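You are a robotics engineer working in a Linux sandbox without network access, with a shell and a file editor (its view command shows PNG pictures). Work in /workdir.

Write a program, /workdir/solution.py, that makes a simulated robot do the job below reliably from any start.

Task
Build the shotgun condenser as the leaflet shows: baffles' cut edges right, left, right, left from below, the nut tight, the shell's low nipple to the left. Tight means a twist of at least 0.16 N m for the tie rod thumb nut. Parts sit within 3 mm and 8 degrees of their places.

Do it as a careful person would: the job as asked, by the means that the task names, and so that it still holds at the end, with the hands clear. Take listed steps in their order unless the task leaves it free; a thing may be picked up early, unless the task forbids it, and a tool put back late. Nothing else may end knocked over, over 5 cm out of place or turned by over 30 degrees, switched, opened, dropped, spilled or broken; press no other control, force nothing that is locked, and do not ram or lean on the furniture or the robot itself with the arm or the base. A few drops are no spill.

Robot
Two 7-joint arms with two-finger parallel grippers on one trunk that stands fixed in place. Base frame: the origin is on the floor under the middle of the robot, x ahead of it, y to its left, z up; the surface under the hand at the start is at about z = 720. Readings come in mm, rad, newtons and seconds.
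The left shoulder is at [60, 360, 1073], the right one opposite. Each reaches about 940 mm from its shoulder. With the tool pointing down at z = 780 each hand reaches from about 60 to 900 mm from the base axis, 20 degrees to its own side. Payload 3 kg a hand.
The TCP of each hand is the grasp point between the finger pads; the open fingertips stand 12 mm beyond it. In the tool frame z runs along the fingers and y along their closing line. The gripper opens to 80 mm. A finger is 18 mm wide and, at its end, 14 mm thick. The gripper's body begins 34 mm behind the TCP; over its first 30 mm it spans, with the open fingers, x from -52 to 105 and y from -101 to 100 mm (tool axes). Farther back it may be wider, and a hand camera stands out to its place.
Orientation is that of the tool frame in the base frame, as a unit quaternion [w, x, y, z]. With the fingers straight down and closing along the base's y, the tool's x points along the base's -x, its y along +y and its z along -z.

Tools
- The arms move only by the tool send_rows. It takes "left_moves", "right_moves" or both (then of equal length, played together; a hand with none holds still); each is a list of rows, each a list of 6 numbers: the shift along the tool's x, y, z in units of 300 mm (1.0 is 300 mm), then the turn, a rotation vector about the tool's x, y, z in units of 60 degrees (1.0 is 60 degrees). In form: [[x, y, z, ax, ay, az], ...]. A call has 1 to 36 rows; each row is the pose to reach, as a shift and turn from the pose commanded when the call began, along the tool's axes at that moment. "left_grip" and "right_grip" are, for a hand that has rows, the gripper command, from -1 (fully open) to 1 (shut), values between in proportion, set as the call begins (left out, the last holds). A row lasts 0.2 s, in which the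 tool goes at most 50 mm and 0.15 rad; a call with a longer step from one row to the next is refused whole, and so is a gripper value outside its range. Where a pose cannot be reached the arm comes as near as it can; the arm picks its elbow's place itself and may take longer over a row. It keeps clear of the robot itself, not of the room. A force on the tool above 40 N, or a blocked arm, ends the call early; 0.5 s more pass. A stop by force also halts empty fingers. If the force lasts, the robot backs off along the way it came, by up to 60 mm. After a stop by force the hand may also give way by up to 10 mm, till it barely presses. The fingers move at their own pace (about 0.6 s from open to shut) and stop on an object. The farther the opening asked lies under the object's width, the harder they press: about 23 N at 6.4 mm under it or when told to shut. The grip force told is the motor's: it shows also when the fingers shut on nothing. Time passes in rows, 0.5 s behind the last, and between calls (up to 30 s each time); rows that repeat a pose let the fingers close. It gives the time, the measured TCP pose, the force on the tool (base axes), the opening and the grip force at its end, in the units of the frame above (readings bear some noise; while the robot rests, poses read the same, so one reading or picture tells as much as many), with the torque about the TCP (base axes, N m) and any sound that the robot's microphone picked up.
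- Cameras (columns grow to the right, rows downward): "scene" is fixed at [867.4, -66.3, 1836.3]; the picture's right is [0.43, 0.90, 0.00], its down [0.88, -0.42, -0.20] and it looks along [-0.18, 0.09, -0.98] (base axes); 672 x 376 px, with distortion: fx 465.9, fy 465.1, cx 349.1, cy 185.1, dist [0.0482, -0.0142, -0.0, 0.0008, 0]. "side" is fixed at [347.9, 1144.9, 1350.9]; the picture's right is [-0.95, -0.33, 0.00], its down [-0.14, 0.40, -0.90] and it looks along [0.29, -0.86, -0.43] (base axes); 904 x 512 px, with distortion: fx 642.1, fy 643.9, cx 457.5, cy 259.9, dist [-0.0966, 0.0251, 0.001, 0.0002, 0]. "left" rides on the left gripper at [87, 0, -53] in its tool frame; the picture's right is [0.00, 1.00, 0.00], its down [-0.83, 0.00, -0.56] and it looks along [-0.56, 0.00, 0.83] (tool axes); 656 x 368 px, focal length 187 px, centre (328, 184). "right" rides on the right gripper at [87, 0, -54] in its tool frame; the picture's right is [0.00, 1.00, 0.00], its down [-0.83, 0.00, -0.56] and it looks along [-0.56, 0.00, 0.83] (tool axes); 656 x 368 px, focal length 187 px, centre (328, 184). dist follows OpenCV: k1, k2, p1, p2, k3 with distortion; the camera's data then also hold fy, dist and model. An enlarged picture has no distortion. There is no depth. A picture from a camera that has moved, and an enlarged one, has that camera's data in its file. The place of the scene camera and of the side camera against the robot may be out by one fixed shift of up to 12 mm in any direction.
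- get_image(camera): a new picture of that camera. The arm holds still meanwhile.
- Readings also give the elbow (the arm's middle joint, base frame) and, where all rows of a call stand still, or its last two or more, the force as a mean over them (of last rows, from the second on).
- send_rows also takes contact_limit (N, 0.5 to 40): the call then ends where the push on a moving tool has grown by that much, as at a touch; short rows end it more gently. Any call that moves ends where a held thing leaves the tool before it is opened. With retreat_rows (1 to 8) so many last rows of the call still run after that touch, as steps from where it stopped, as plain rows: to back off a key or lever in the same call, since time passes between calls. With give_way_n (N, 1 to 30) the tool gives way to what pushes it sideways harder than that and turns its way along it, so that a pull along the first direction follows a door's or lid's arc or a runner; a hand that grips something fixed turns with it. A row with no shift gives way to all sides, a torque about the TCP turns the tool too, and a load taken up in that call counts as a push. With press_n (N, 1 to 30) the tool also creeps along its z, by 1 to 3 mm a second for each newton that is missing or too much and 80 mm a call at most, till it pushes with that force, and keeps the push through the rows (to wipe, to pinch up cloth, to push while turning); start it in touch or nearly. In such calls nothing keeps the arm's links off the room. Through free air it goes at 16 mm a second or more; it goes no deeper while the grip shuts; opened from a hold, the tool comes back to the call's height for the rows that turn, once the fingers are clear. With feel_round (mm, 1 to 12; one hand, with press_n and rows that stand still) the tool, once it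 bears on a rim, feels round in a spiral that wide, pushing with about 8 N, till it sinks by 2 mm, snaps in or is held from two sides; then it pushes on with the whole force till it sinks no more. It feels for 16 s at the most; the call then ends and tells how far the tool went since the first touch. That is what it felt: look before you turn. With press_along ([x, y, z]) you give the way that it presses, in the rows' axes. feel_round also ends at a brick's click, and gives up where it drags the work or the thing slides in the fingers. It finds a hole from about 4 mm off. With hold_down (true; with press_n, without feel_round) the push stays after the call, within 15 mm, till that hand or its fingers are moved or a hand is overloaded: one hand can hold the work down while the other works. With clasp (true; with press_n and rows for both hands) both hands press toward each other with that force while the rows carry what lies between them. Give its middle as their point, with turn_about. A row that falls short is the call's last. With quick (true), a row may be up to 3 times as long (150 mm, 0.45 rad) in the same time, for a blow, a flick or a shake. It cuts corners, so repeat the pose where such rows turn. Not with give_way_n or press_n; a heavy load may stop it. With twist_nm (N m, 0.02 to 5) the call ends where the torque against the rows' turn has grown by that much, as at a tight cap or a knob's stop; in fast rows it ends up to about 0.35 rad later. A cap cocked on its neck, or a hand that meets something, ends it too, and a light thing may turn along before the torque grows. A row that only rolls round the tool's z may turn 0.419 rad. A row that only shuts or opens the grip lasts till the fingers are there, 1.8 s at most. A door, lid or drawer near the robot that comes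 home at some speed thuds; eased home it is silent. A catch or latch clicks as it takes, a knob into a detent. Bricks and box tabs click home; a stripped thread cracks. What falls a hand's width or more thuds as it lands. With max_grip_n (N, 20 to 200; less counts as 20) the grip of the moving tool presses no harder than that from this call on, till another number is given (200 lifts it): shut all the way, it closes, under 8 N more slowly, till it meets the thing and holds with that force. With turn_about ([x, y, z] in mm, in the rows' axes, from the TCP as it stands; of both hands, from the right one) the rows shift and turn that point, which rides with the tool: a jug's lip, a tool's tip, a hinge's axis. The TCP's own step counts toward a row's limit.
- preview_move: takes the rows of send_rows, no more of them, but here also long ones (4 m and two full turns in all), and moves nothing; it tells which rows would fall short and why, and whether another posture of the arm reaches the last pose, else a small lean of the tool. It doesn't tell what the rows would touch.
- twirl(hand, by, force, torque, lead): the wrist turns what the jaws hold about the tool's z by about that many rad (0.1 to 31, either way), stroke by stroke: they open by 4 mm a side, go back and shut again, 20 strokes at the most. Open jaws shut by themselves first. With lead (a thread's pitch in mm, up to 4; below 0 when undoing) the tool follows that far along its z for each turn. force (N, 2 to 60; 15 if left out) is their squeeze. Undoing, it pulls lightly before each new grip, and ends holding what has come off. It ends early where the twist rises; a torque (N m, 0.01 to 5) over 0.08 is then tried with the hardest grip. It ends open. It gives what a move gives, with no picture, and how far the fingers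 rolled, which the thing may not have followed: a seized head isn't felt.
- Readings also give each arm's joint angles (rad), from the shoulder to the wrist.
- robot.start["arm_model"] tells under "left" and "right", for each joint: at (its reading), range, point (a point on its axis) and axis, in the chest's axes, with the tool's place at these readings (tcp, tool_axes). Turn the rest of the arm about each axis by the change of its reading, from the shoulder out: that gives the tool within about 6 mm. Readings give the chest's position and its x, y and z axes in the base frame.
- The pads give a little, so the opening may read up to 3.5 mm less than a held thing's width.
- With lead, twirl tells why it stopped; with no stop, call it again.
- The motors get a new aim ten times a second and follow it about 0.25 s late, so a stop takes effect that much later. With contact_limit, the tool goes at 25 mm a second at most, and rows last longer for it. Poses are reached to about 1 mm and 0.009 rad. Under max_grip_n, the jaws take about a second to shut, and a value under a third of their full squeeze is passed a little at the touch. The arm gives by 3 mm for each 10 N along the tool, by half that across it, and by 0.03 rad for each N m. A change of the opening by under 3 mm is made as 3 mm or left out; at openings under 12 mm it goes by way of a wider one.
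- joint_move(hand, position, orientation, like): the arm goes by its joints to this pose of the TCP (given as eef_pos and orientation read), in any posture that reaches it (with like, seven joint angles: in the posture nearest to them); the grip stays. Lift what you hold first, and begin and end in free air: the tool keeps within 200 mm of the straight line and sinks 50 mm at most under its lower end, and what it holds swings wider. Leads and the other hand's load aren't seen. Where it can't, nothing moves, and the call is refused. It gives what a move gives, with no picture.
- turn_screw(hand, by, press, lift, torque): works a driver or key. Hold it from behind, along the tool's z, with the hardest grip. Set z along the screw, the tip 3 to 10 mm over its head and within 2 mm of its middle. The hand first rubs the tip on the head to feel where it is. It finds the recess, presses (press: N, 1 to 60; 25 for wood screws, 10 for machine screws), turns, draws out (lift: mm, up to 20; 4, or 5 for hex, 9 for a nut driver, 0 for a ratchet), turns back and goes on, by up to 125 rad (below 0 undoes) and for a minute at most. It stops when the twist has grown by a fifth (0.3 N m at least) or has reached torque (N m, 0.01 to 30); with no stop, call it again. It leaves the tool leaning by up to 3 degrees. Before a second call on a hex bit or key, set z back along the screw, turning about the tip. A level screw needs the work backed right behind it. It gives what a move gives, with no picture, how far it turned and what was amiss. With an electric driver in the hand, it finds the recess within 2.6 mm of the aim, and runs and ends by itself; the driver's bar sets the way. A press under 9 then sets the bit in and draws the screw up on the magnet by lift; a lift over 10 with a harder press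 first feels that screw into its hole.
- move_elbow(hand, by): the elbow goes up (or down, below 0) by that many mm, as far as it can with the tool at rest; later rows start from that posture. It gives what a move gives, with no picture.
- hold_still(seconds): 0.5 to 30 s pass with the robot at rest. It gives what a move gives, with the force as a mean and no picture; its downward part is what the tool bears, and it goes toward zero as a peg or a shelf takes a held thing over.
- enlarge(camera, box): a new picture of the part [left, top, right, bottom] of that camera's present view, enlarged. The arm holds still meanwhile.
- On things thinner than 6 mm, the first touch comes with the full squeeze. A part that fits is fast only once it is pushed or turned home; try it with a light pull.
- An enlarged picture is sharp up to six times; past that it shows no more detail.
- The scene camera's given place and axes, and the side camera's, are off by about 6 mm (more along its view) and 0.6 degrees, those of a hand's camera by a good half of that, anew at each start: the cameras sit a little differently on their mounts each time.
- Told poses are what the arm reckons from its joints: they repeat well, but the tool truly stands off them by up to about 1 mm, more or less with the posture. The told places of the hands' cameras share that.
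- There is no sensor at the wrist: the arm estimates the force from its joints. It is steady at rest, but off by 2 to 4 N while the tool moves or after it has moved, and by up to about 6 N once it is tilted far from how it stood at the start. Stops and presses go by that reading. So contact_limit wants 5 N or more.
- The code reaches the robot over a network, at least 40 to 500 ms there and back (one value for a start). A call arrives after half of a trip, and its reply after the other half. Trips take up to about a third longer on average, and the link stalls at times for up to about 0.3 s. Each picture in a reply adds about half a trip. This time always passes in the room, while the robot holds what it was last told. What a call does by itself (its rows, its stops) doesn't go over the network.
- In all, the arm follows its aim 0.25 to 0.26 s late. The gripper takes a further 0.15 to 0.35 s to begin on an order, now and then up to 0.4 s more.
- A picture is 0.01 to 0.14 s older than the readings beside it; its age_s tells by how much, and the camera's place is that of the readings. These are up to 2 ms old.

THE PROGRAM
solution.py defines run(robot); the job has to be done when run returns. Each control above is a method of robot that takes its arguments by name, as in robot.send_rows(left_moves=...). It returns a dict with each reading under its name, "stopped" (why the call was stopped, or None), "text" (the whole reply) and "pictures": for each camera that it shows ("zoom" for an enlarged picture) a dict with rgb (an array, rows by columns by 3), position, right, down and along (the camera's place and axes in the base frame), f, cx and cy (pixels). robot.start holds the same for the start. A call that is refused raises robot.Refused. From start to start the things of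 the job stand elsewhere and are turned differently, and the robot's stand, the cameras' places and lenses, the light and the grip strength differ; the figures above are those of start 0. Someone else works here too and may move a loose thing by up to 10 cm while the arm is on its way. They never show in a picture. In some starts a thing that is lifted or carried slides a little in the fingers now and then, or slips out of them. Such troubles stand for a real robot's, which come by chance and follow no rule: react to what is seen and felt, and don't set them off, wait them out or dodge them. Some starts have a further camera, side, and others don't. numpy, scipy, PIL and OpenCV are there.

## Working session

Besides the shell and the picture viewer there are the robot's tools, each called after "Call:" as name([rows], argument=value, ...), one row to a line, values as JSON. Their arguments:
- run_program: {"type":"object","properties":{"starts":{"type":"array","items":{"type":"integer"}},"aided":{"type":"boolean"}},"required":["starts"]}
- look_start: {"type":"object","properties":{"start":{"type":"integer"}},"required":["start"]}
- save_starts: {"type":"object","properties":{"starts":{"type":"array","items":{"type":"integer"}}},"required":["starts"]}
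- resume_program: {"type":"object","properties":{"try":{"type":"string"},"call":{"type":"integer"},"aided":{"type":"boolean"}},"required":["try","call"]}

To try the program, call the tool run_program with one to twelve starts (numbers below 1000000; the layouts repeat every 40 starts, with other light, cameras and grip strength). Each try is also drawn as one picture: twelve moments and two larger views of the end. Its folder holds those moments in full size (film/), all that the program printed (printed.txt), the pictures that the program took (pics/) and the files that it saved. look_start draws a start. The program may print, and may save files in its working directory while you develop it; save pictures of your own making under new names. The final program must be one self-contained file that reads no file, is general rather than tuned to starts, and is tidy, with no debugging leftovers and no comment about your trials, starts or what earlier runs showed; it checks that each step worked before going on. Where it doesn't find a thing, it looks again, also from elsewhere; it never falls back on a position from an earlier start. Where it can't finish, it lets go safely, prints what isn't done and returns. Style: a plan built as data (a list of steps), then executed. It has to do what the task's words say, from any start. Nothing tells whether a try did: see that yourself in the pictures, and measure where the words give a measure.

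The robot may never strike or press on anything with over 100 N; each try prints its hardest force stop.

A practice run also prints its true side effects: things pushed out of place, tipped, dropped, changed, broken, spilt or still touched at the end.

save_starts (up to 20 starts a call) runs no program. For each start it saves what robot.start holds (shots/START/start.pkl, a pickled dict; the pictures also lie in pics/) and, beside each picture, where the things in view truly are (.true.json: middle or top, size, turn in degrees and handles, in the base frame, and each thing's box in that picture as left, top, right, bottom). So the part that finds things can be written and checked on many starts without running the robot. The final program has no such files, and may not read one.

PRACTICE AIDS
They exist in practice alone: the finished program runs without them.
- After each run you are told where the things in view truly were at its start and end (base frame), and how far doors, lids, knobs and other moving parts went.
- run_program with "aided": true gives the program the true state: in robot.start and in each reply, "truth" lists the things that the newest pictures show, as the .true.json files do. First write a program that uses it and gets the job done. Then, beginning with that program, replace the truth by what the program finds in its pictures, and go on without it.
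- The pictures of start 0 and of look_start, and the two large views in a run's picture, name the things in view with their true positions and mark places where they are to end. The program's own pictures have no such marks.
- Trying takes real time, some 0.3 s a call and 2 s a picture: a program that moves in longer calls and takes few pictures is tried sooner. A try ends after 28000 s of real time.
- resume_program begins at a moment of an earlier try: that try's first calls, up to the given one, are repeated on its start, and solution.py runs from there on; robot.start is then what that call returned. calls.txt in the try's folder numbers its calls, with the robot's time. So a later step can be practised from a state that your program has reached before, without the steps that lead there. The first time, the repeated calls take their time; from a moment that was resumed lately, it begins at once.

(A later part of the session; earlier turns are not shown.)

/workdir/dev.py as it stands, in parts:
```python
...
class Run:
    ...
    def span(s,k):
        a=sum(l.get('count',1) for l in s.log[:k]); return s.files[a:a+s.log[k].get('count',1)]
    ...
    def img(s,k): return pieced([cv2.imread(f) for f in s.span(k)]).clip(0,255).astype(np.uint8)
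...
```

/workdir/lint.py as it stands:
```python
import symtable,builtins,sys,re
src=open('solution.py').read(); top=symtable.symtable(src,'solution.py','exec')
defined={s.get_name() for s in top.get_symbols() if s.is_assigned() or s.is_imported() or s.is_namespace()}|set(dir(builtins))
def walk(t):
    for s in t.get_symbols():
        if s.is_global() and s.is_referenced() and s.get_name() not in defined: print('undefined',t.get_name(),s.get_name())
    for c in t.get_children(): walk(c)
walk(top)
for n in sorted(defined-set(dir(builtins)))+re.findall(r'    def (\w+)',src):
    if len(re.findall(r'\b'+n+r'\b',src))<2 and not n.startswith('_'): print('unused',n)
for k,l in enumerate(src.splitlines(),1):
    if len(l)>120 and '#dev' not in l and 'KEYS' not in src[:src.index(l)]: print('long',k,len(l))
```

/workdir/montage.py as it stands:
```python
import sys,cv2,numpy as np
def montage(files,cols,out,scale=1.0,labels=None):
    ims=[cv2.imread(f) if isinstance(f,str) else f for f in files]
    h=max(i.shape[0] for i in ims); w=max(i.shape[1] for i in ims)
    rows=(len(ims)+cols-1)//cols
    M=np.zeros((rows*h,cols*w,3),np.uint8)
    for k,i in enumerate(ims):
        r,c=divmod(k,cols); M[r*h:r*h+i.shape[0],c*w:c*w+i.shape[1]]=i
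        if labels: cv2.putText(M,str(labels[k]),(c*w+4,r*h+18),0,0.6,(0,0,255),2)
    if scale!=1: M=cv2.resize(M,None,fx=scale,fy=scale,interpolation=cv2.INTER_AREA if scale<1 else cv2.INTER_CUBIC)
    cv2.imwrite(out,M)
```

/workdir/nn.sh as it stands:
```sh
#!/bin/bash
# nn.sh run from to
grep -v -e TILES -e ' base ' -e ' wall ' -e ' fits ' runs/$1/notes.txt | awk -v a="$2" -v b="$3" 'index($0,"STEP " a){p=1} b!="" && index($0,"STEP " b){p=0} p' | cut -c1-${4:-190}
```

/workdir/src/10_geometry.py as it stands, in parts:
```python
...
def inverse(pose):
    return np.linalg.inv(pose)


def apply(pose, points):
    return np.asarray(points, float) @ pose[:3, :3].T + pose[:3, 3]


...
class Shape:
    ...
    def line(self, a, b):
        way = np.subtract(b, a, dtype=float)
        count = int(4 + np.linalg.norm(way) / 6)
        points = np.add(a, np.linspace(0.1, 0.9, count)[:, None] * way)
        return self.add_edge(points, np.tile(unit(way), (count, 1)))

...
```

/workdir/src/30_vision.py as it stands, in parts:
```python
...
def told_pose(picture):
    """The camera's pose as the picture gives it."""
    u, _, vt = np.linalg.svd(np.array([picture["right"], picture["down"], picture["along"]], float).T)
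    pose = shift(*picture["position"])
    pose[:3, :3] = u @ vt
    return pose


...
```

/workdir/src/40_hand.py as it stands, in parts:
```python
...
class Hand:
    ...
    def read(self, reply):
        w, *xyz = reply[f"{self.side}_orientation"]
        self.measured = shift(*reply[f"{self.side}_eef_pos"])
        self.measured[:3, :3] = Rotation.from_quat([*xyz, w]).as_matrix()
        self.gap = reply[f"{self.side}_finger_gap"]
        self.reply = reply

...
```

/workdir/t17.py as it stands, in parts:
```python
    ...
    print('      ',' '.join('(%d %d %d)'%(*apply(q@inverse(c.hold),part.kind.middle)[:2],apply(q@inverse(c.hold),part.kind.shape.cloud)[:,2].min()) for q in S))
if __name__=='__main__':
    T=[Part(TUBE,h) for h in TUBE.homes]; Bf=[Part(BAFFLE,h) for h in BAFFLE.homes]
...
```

```bash
cd /workdir; ls runs/014_start2/film | head -20; python3 - <<'EOF'
import re
for s in (2,3,6,7,8):
    print('==',s)
    L=open(f'runs/014_start{s}/notes.txt').read().splitlines()
    for i,l in enumerate(L):
        if ' AT ' in l or 'INJECT' in l: print('  ',l[:110])
        if ' choose ' in l and any('INJECT' in x for x in L[max(0,i-40):i]) and not any(' choose ' in x or 'STEP' in x for x in L[max(j for j in range(i) if 'INJECT' in L[j]):i]): print('       ',l[:200])
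EOF
grep -h TOLD runs/014_start2/notes.txt runs/014_start9/notes.txt | cut -c1-220 | head -20; grep -h unwind runs/014_start*/notes.txt | grep -v DEV | cut -c1-300
```

```text
00_0s.png
01_83s.png
02_220s.png
03_435s.png
04_883s.png
05_1236s.png
06_1521s.png
07_2082s.png
08_2841s.png
09_3494s.png
10_4084s.png
11_4609s.png
== 2
    113.1 c64 p40 INJECT row 10 of 28
    113.1 c64 p40 AT [33.00 273.00 98.00] low 47
         147.1 c79 p51 choose -6.21 left [79.3 240.5 -0.2 0.0 -0.0 -0.0] pick [-15.00 0.00 0.00] hold [0.00 0.00 101.00] 0 open 24.7 drop [-120.00 -0.00 0.00] [11.00 11.00 36.00] seat 0
    220.4 c105 p57 INJECT row 15 of 23
    220.4 c105 p57 AT [20.00 88.00 149.00] low 97
         248.2 c117 p65 choose -0.13 left [30.2 151.3 -0.1 -0.0 -0.0 -0.0] pick [-15.00 0.00 -0.00] hold [0.00 0.00 101.00] 0 open 24.7 drop [-60.00 -0.00 0.00] [11.00 -11.00 36.00] seat 0
    306.8 c143 p71 INJECT row 8 of 19
    306.8 c143 p71 AT [25.00 126.00 98.00] low 47
         311.8 c148 p73 choose 7.78 left [63.5 181.8 0.0 -0.0 0.0 0.0] pick [-15.00 0.00 -0.00] hold [0.00 0.00 101.00] 0 open 24.7 drop [30.00 -0.00 0.00] [-11.00 -11.00 36.00] seat 0
    371.1 c174 p79 INJECT row 16 of 35
    371.1 c174 p79 AT [15.00 258.00 104.00] low 74
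== 3
    154.6 c84 p45 INJECT row 7 of 21
    154.6 c84 p45 AT [37.00 213.00 99.00] low 48
         270.0 c131 p82 choose 14.13 left [79.2 360.2 -0.1 -0.0 -0.0 -0.0] pick [-15.00 0.00 0.00] hold [2.90 -0.80 101.00] 0 open 24.7 drop [-45.00 -0.00 0.00] [11.00 -11.00 36.00] seat 0
    329.1 c157 p88 INJECT row 17 of 19
    329.1 c157 p88 AT [-12.00 -11.00 219.00] low 167
         436.9 c205 p121 choose 72.91 left [-195.6 8.3 6.2 -23.9 87.7 23.9] pick [-150.00 -45.00 0.00] hold [-4.90 0.00 101.90] 45 open 24.7 drop [30.00 45.00 -0.00] [-11.00 -11.00 36.00] seat 0
== 6
    192.6 c80 p53 INJECT row 5 of 25
    192.6 c80 p53 AT [67.00 180.00 98.00] low 47
         196.7 c84 p54 choose 8.7 left [80.6 179.5 -0.0 0.0 -0.0 0.0] pick [-15.00 -0.00 0.00] hold [0.00 0.00 101.00] 0 open 24.7 drop [-120.00 -0.00 0.00] [11.00 11.00 36.00] seat 0
    258.8 c114 p61 INJECT row 8 of 25
    258.8 c114 p61 AT [36.00 303.00 99.00] low 48
         314.5 c142 p82 choose 13.81 left [81.7 240.1 -0.1 0.0 0.0 -0.0] pick [-15.00 -0.00 0.00] hold [0.00 0.00 101.00] 0 open 24.7 drop [-60.00 -0.00 0.00] [11.00 -11.00 36.00] seat 0
    369.0 c168 p88 INJECT row 18 of 23
    369.0 c168 p88 AT [1.00 60.00 205.00] low 154
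         392.7 c184 p100 choose 78.86 left [61.5 365.9 8.0 -104.8 38.9 102.8] pick [-41.00 -34.00 -0.00] hold [-10.90 -0.00 97.90] 55 open 24.7 drop [0.00 55.00 -0.00] [-11.00 -11.00 36.00] seat 0
    742.1 c368 p153 INJECT row 4 of 23
    742.1 c368 p153 AT [-112.00 281.00 37.00] low 30
         781.9 c388 p169 choose 5.48 left [-135.5 280.3 0.0 0.0 -0.0 0.0] pick [-15.00 0.00 0.00] hold [0.00 0.00 17.00] 0 open 26.4 drop [0.00 -0.00 0.00] [0.00 0.00 140.50] seat 0
   1259.1 c562 p267 INJECT row 15 of 17
   1259.1 c562 p267 AT [-0.00 0.00 172.00] low 169
== 7
    138.7 c69 p44 INJECT row 19 of 25
    138.7 c69 p44 AT [15.00 47.00 146.00] low 94
         173.3 c86 p56 choose -6.54 left [80.0 179.4 -0.1 -0.0 -0.0 -0.0] pick [-30.00 0.00 -0.00] hold [0.00 0.00 101.00] 0 open 24.7 drop [-120.00 -0.00 0.00] [11.00 11.00 36.00] seat 0
    233.7 c112 p62 INJECT row 14 of 25
    233.7 c112 p62 AT [22.00 132.00 99.00] low 47
         270.7 c128 p74 choose 13.53 left [80.2 239.4 -0.0 -0.0 -0.0 -0.0] pick [-15.00 0.00 -0.00] hold [0.00 0.00 101.00] 0 open 24.7 drop [-60.00 -0.00 0.00] [11.00 -11.00 36.00] seat 0
    317.0 c154 p80 INJECT row 5 of 27
    317.0 c154 p80 AT [72.00 151.00 87.00] low 81
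         350.5 c170 p92 choose 99.42 left [75.5 101.6 6.6 -73.0 66.8 73.0] pick [-85.00 20.00 0.00] hold [-10.00 0.00 97.40] -70 open 24.7 drop [-135.00 -70.00 -0.00] [-11.00 -11.00 36.00] seat 0
    462.0 c220 p106 INJECT row 9 of 19
    462.0 c220 p106 AT [-28.00 151.00 95.00] low 88
         501.8 c242 p124 choose -7.52 left [-34.5 181.1 0.1 -0.0 -0.0 -0.0] pick [15.00 0.00 -0.00] hold [0.00 0.00 17.00] 0 open 26.4 drop [-0.00 -0.00 0.00] [0.00 0.00 140.50] seat 0
    594.7 c280 p138 INJECT row 17 of 22
    594.7 c280 p138 AT [0.00 72.00 166.00] low 165
         617.7 c289 p143 choose 9.48 left [0.3 294.6 12.1 -0.0 -0.0 0.1] pick [75.00 -0.00 -0.00] hold [0.00 0.00 5.00] 0 open 61.7 drop [-105.00 -0.00 0.00] [0.00 0.00 125.00] seat 0
    678.7 c314 p148 INJECT row 11 of 24
    678.7 c314 p148 AT [-21.00 217.00 47.00] low 40
         720.7 c335 p165 choose 5.89 left [-30.6 294.7 0.1 -0.0 -0.0 0.0] pick [-15.00 0.00 -0.00] hold [0.00 0.00 17.00] 0 open 26.4 drop [0.00 -0.00 0.00] [0.00 0.00 140.50] seat 0
   1252.2 c555 p250 INJECT row 16 of 18
   1252.2 c555 p250 AT [0.00 0.00 172.00] low 170
== 8
    124.1 c65 p40 INJECT tube 1 175.31 [67.89 232.60 226.86]
    125.8 c66 p40 AT [68.00 233.00 227.00] low 175
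         130.0 c70 p41 choose 8.69 left [68.7 232.7 0.1 0.0 0.0 0.0] pick [-15.00 -0.00 0.00] hold [0.00 0.00 101.00] 0 open 24.7 drop [-120.00 -0.00 0.00] [11.00 11.00 36.00] seat 0
    317.5 c155 p62 INJECT spacer 1 64.12 [76.77 400.10 71.99]
    319.1 c156 p62 AT [77.00 400.00 72.00] low 64
         359.9 c176 p78 choose 5.42 left [-67.6 116.9 0.0 0.0 -0.0 0.0] pick [-30.00 0.00 0.00] hold [0.00 0.00 17.00] 0 open 26.4 drop [0.00 -0.00 0.00] [0.00 0.00 140.50] seat 0
    610.3 c295 p107 INJECT baffle 4, cut edge left 82.25 [-18.31 304.51 94.93]
    612.2 c296 p107 AT [-18.00 305.00 95.00] low 94
         644.4 c308 p115 choose 17.93 left [-20.8 302.2 9.8 0.4 -23.4 1.8] pick [-0.00 -0.00 -0.00] hold [0.60 -6.30 3.20] -23 open 48.93 GRAB
   3.6 c3 p-1 TOLD enlarge ['1.53 times; it has an f, cx and cy of its own']
   2.6 c3 p-1 TOLD enlarge ['1.53 times; it has an f, cx and cy of its own']
 555.0 c336 p106 TOLD twirl ['fingers rolled: 17.977', 'strokes: 7']
 675.9 c340 p106 TOLD twirl ['stopped: the twist at the wrist rose to the torque asked for']
   6.5 c2 p-1 unwind [484.5 293.1 387.8 0.2 180.0 0.0] [] [0.07, -0.394, 0.077, 2.353, 0.033, 1.182, 0.127]
```

```bash
cd /workdir && cat > t19.py <<'EOF'
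from dev import *
def best_view(r,point,k0=0,k1=None,n=1,minppm=0):
    out=[]
    for k in range(k0,k1 or len(r.log)):
        F=r.span(k); p=json.load(open(F[-1][:-3]+'json')); l=r.log[k]
        if l.get('count',1)>1: continue
        cam=inverse(l['station'])@told_pose(p)@l['mount']; loc=apply(inverse(cam),point)
        if loc[2]<30: continue
        px=np.array([p['cx'],p['cy']])+p['f']*loc[:2]/loc[2]
        if 60<px[0]<596 and 50<px[1]<318: out.append((p['f']/loc[2],k))
    return [k for _,k in sorted(out)[::-1][:n]]
if __name__=='__main__':
    ims=[];lab=[]
    for s,pt,k0 in ((2,(23,273,9),80),(3,(7,270,6),90),(6,(-12,-58,22),268),(7,(-13,-58,22),251)):
        r=Run(f'runs/014_start{s}')
        for k in best_view(r,np.array(pt,float),k0,n=30)[::10][:2]: ims.append(r.img(k)); lab.append(f'{s} {k}')
    montage(ims,2,'v/a.png',labels=lab)
EOF
python3 t19.py
```

```text
(no output)
```

View /workdir/v/a.png

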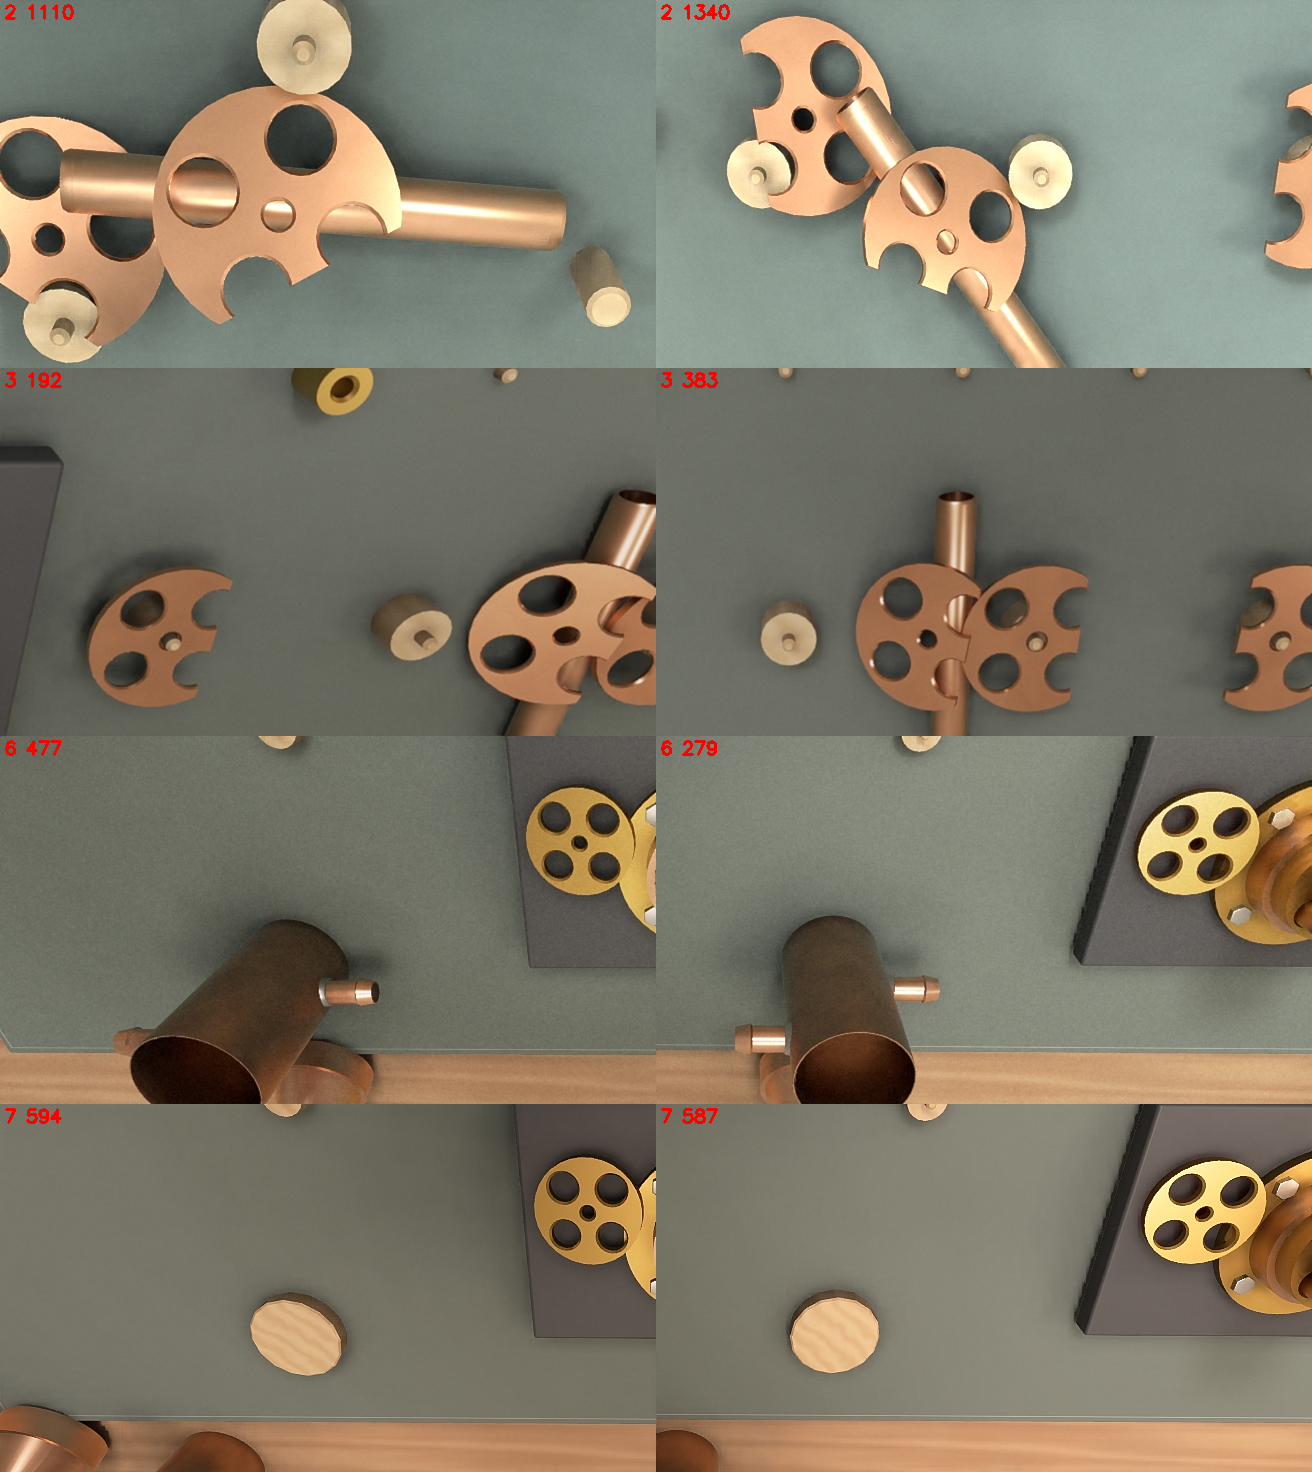

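```bash
cd /workdir && ./nn.sh 014_start14 "spacer 5" "" 160 | head -6; ./nn.sh 014_start57 "spacer 2" "tube sheet" 200 | grep -e choose -e MISHAP -e STEP -e confirm| head -30; cat > t20.py <<'EOF'
from dev import *
def rect(p,B,z,xs=(100,420),ys=(-50,720),k=0.8):
    gx,gy=np.meshgrid(np.arange(*xs,1/k),np.arange(*ys,1/k),indexing='ij')
    P=np.stack([gx+B[0],gy+B[1],np.full_like(gx,z)],-1).reshape(-1,3); loc=apply(inverse(told_pose(p)),P)
    K=np.array([[p['f'],0,p['cx']],[0,p.get('fy',p['f']),p['cy']],[0,0,1.]])
    px=cv2.projectPoints(loc,np.zeros(3),np.zeros(3),K,np.array(p.get('dist',[0]*5),float))[0].reshape(*gx.shape,2).astype(np.float32)
    return cv2.remap(p['rgb'][:,:,::-1].copy(),px,None,cv2.INTER_CUBIC)
BASES={0:(685,-95),1:(635,-45),2:(585,5),3:(635,-95),6:(635,5),7:(635,-145),8:(685,-45),12:(685,5),14:(735,55),15:(585,-45),16:(735,-95),17:(735,55),18:(585,-145),21:(735,-45),23:(785,5),26:(735,55)}
if __name__=='__main__':
    ims=[];lab=[]
    for s in (14,17,26,21,23,16,0,1,2,7):
        p=pickle.load(open(f'shots/{s}/start.pkl','rb'))['pictures']['scene']; im=rect(p,BASES[s],720)
        cv2.line(im,(0,int(65*.8)),(im.shape[1],int(65*.8)),(0,0,255),1)
        for y in range(0,701,100): cv2.line(im,(int((y+50)*.8),0),(int((y+50)*.8),10),(255,0,0),1)
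        ims.append(im); lab.append(str(s))
    montage(ims,2,'v/a.png',labels=lab)
EOF
python3 t20.py
```

```text
 603.1 c325 p118 STEP spacer 5
 613.6 c326 p118 SHORT [110.2 433.4 177.5 74.6 -163.8 -0.0] [111.0 432.0 180.2 -74.7 163.7 0.4] 0 [-0.094, 1.054, -0.14, 0.831, 0.122, 1.264, 0.661]
 613.6 c327 p119 confirm spacer 0.91 [110.2 433.4 -12.0 -0.0 -0.0 0.0] -> [111.9 432.5 -12.0 -0.0 -0.0 0.0]
 613.6 c327 p119 MISHAP no hold on the spacer is to be had
 621.1 c330 p120 confirm spacer 0.92 [111.9 432.5 -12.0 -0.0 -0.0 0.0] -> [112.0 432.9 -11.9 -0.0 -0.0 0.0]
 621.1 c330 p120 MISHAP no hold on the spacer is to be had
 395.3 c205 p93 STEP spacer 2
 395.3 c205 p93 choose 5.11 left [71.1 461.0 -12.0 -0.0 -0.0 0.0] pick [15.00 0.00 -0.00] hold [0.00 0.00 17.00] 0 open 26.4 drop [0.00 -0.00 0.00] [0.00 0.00 140.50] seat 0
 405.8 c207 p94 confirm spacer 0.85 [71.1 461.0 -12.0 -0.0 -0.0 0.0] -> [71.6 460.3 -12.3 -0.0 -0.0 -0.0]
 409.0 c208 p94 MISHAP the fingers met something on their way down
 411.4 c209 p94 choose 5.21 left [-101.0 214.0 0.0 -0.0 -0.0 0.0] pick [-15.00 0.00 0.00] hold [0.00 0.00 17.00] 0 open 26.4 drop [0.00 -0.00 0.00] [0.00 0.00 140.50] seat 0
 416.7 c211 p95 confirm spacer 0.9 [-101.0 214.0 0.0 -0.0 -0.0 0.0] -> [-101.4 214.1 -0.1 0.0 -0.0 0.0]
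 437.6 c228 p99 STEP baffle 2, cut edge left
 437.6 c228 p99 choose 10.15 left [1.1 294.7 12.0 0.0 0.0 0.1] pick [75.00 0.00 0.00] hold [0.00 0.00 5.00] 0 open 61.7 drop [75.00 -0.00 0.00] [0.00 0.00 125.00] seat 0
 445.5 c230 p100 confirm baffle 0.96 [1.1 294.7 12.0 0.0 0.0 0.1] -> [1.5 294.9 11.7 0.0 0.0 -0.0]
 469.6 c246 p103 STEP spacer 3
 469.6 c246 p103 choose 6.9 left [71.6 460.3 -12.3 -0.0 -0.0 -0.0] pick [15.00 0.00 -0.00] hold [0.00 0.00 17.00] 0 open 26.4 drop [-0.00 -0.00 0.00] [0.00 0.00 140.50] seat 0
 477.8 c248 p104 confirm spacer 0.86 [71.6 460.3 -12.3 -0.0 -0.0 -0.0] -> [71.7 460.5 -12.1 -0.0 -0.0 0.0]
 481.0 c249 p104 MISHAP the fingers met something on their way down
 484.1 c250 p104 choose 9.88 left [-53.9 439.7 -12.0 0.0 -0.0 -0.0] pick [90.00 0.00 -0.00] hold [0.00 0.00 17.00] 0 open 26.4 drop [0.00 -0.00 0.00] [0.00 0.00 140.50] seat 0
 490.1 c252 p105 confirm spacer 0.95 [-53.9 439.7 -12.0 0.0 -0.0 -0.0] -> [-53.1 439.7 -12.3 -0.0 -0.0 -0.0]
 510.0 c265 p108 STEP baffle 3, cut edge right
 510.0 c265 p108 choose 6.45 left [1.2 374.6 12.0 -0.0 -0.0 -179.9] pick [-90.00 0.00 -0.00] hold [0.00 0.00 5.00] 0 open 61.7 drop [-90.00 -0.00 0.00] [0.00 0.00 125.00] seat 0
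 518.1 c267 p109 confirm baffle 0.84 [1.2 374.6 12.0 -0.0 -0.0 -179.9] -> [1.2 375.0 11.6 -0.0 0.0 179.9]
 543.0 c283 p112 STEP spacer 4
 543.0 c283 p112 choose 6.9 left [71.7 460.5 -12.1 -0.0 -0.0 0.0] pick [15.00 0.00 -0.00] hold [0.00 0.00 17.00] 0 open 26.4 drop [-0.00 -0.00 0.00] [0.00 0.00 140.50] seat 0
 552.2 c285 p113 confirm spacer 0.87 [71.7 460.5 -12.1 -0.0 -0.0 0.0] -> [71.8 460.5 -12.2 -0.0 -0.0 0.0]
 555.4 c286 p113 MISHAP the fingers met something on their way down
 557.8 c287 p113 choose 8.44 left [71.8 460.5 -12.2 -0.0 -0.0 0.0] pick [-75.00 0.00 0.00] hold [0.00 0.00 17.00] 0 open 26.4 drop [-0.00 -0.00 0.00] [0.00 0.00 140.50] seat 0
 562.7 c289 p114 confirm spacer 0.89 [71.8 460.5 -12.2 -0.0 -0.0 0.0] -> [71.3 460.7 -12.2 -0.0 -0.0 -0.0]
 582.7 c302 p117 STEP baffle 4, cut edge left
 582.7 c302 p117 choose 13.83 left [1.0 135.1 12.0 -0.0 0.0 -0.0] pick [-75.00 0.00 -0.00] hold [0.00 0.00 5.00] 0 open 61.7 drop [-75.00 -0.00 0.00] [0.00 0.00 125.00] seat 0
 589.6 c304 p118 confirm baffle 0.82 [1.0 135.1 12.0 -0.0 0.0 -0.0] -> [0.3 134.9 11.9 -0.0 -0.0 -0.1]
 612.4 c320 p121 STEP spacer 5
 618.3 c326 p126 confirm spacer 0.57 [1.5 373.9 0.0 0.0 0.0 -0.0] -> [7.3 368.3 7.0 -102.3 40.1 102.3]
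 618.3 c327 p127 confirm spacer 0.42 [1.2 216.1 -0.0 -0.0 0.0 0.0] -> [-4.0 216.3 12.0 -0.0 0.0 0.0]
```

View /workdir/v/a.png

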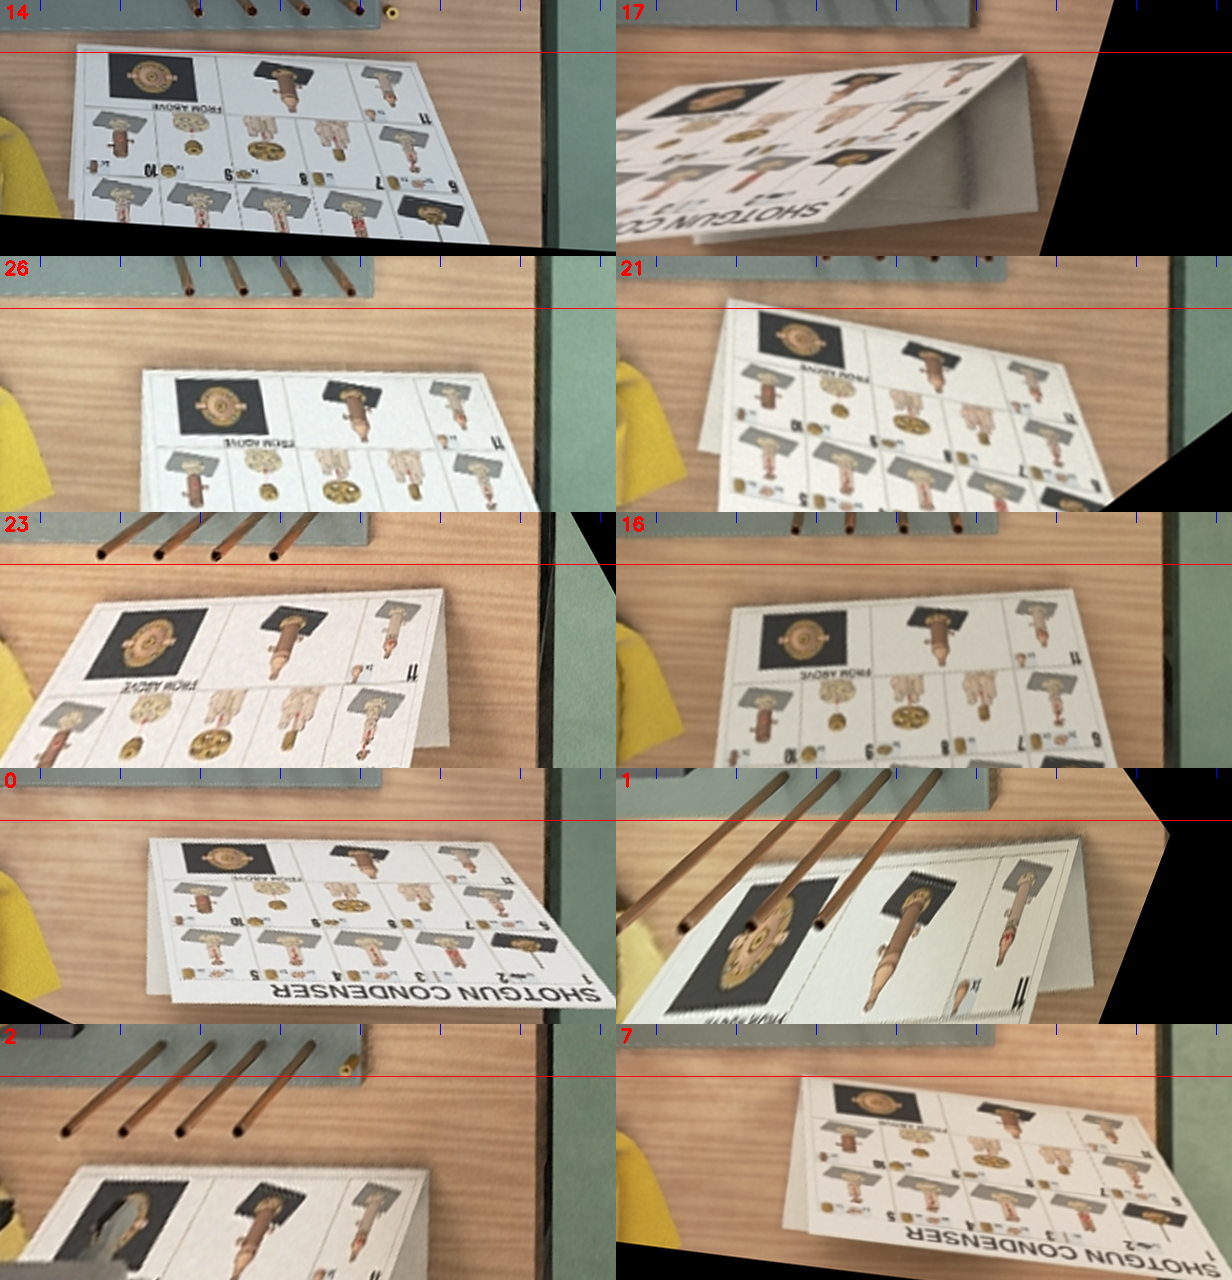

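```bash
cd /workdir && ls && wc -l src/* && python3 lint.py | head
```

```text
bak
build.py
cam5.npy
dev.py
dims.py
e1.py
e2.py
e3.py
e4.py
ed.py
g1.py
g2.py
g3.py
g4.py
geo.py
lint.py
montage.py
nn.sh
ov.py
p1.py
pics
runs
shots
show.py
solution.py
src
start0
t1.py
t10.py
t11.py
t12.py
t13.py
t14.py
t15.py
t16.py
t17.py
t18.py
t19.py
t2.py
t20.py
t3.py
t4.py
t5.py
t6.py
t7.py
t8.py
t9.py
tr.py
v
x5.npy
   251 src/10_geometry.py
   216 src/20_kit.py
   185 src/30_vision.py
   145 src/35_finding.py
   179 src/40_hand.py
   280 src/50_holds.py
   230 src/60_bench.py
   292 src/70_work.py
   147 src/80_plan.py
    59 src/base0.py
    77 src/dev_log.py
    28 src/exp_survey.py
  2089 total
undefined top self
undefined top part
long 1538 122
long 1633 122
long 1708 121
long 1939 250
```

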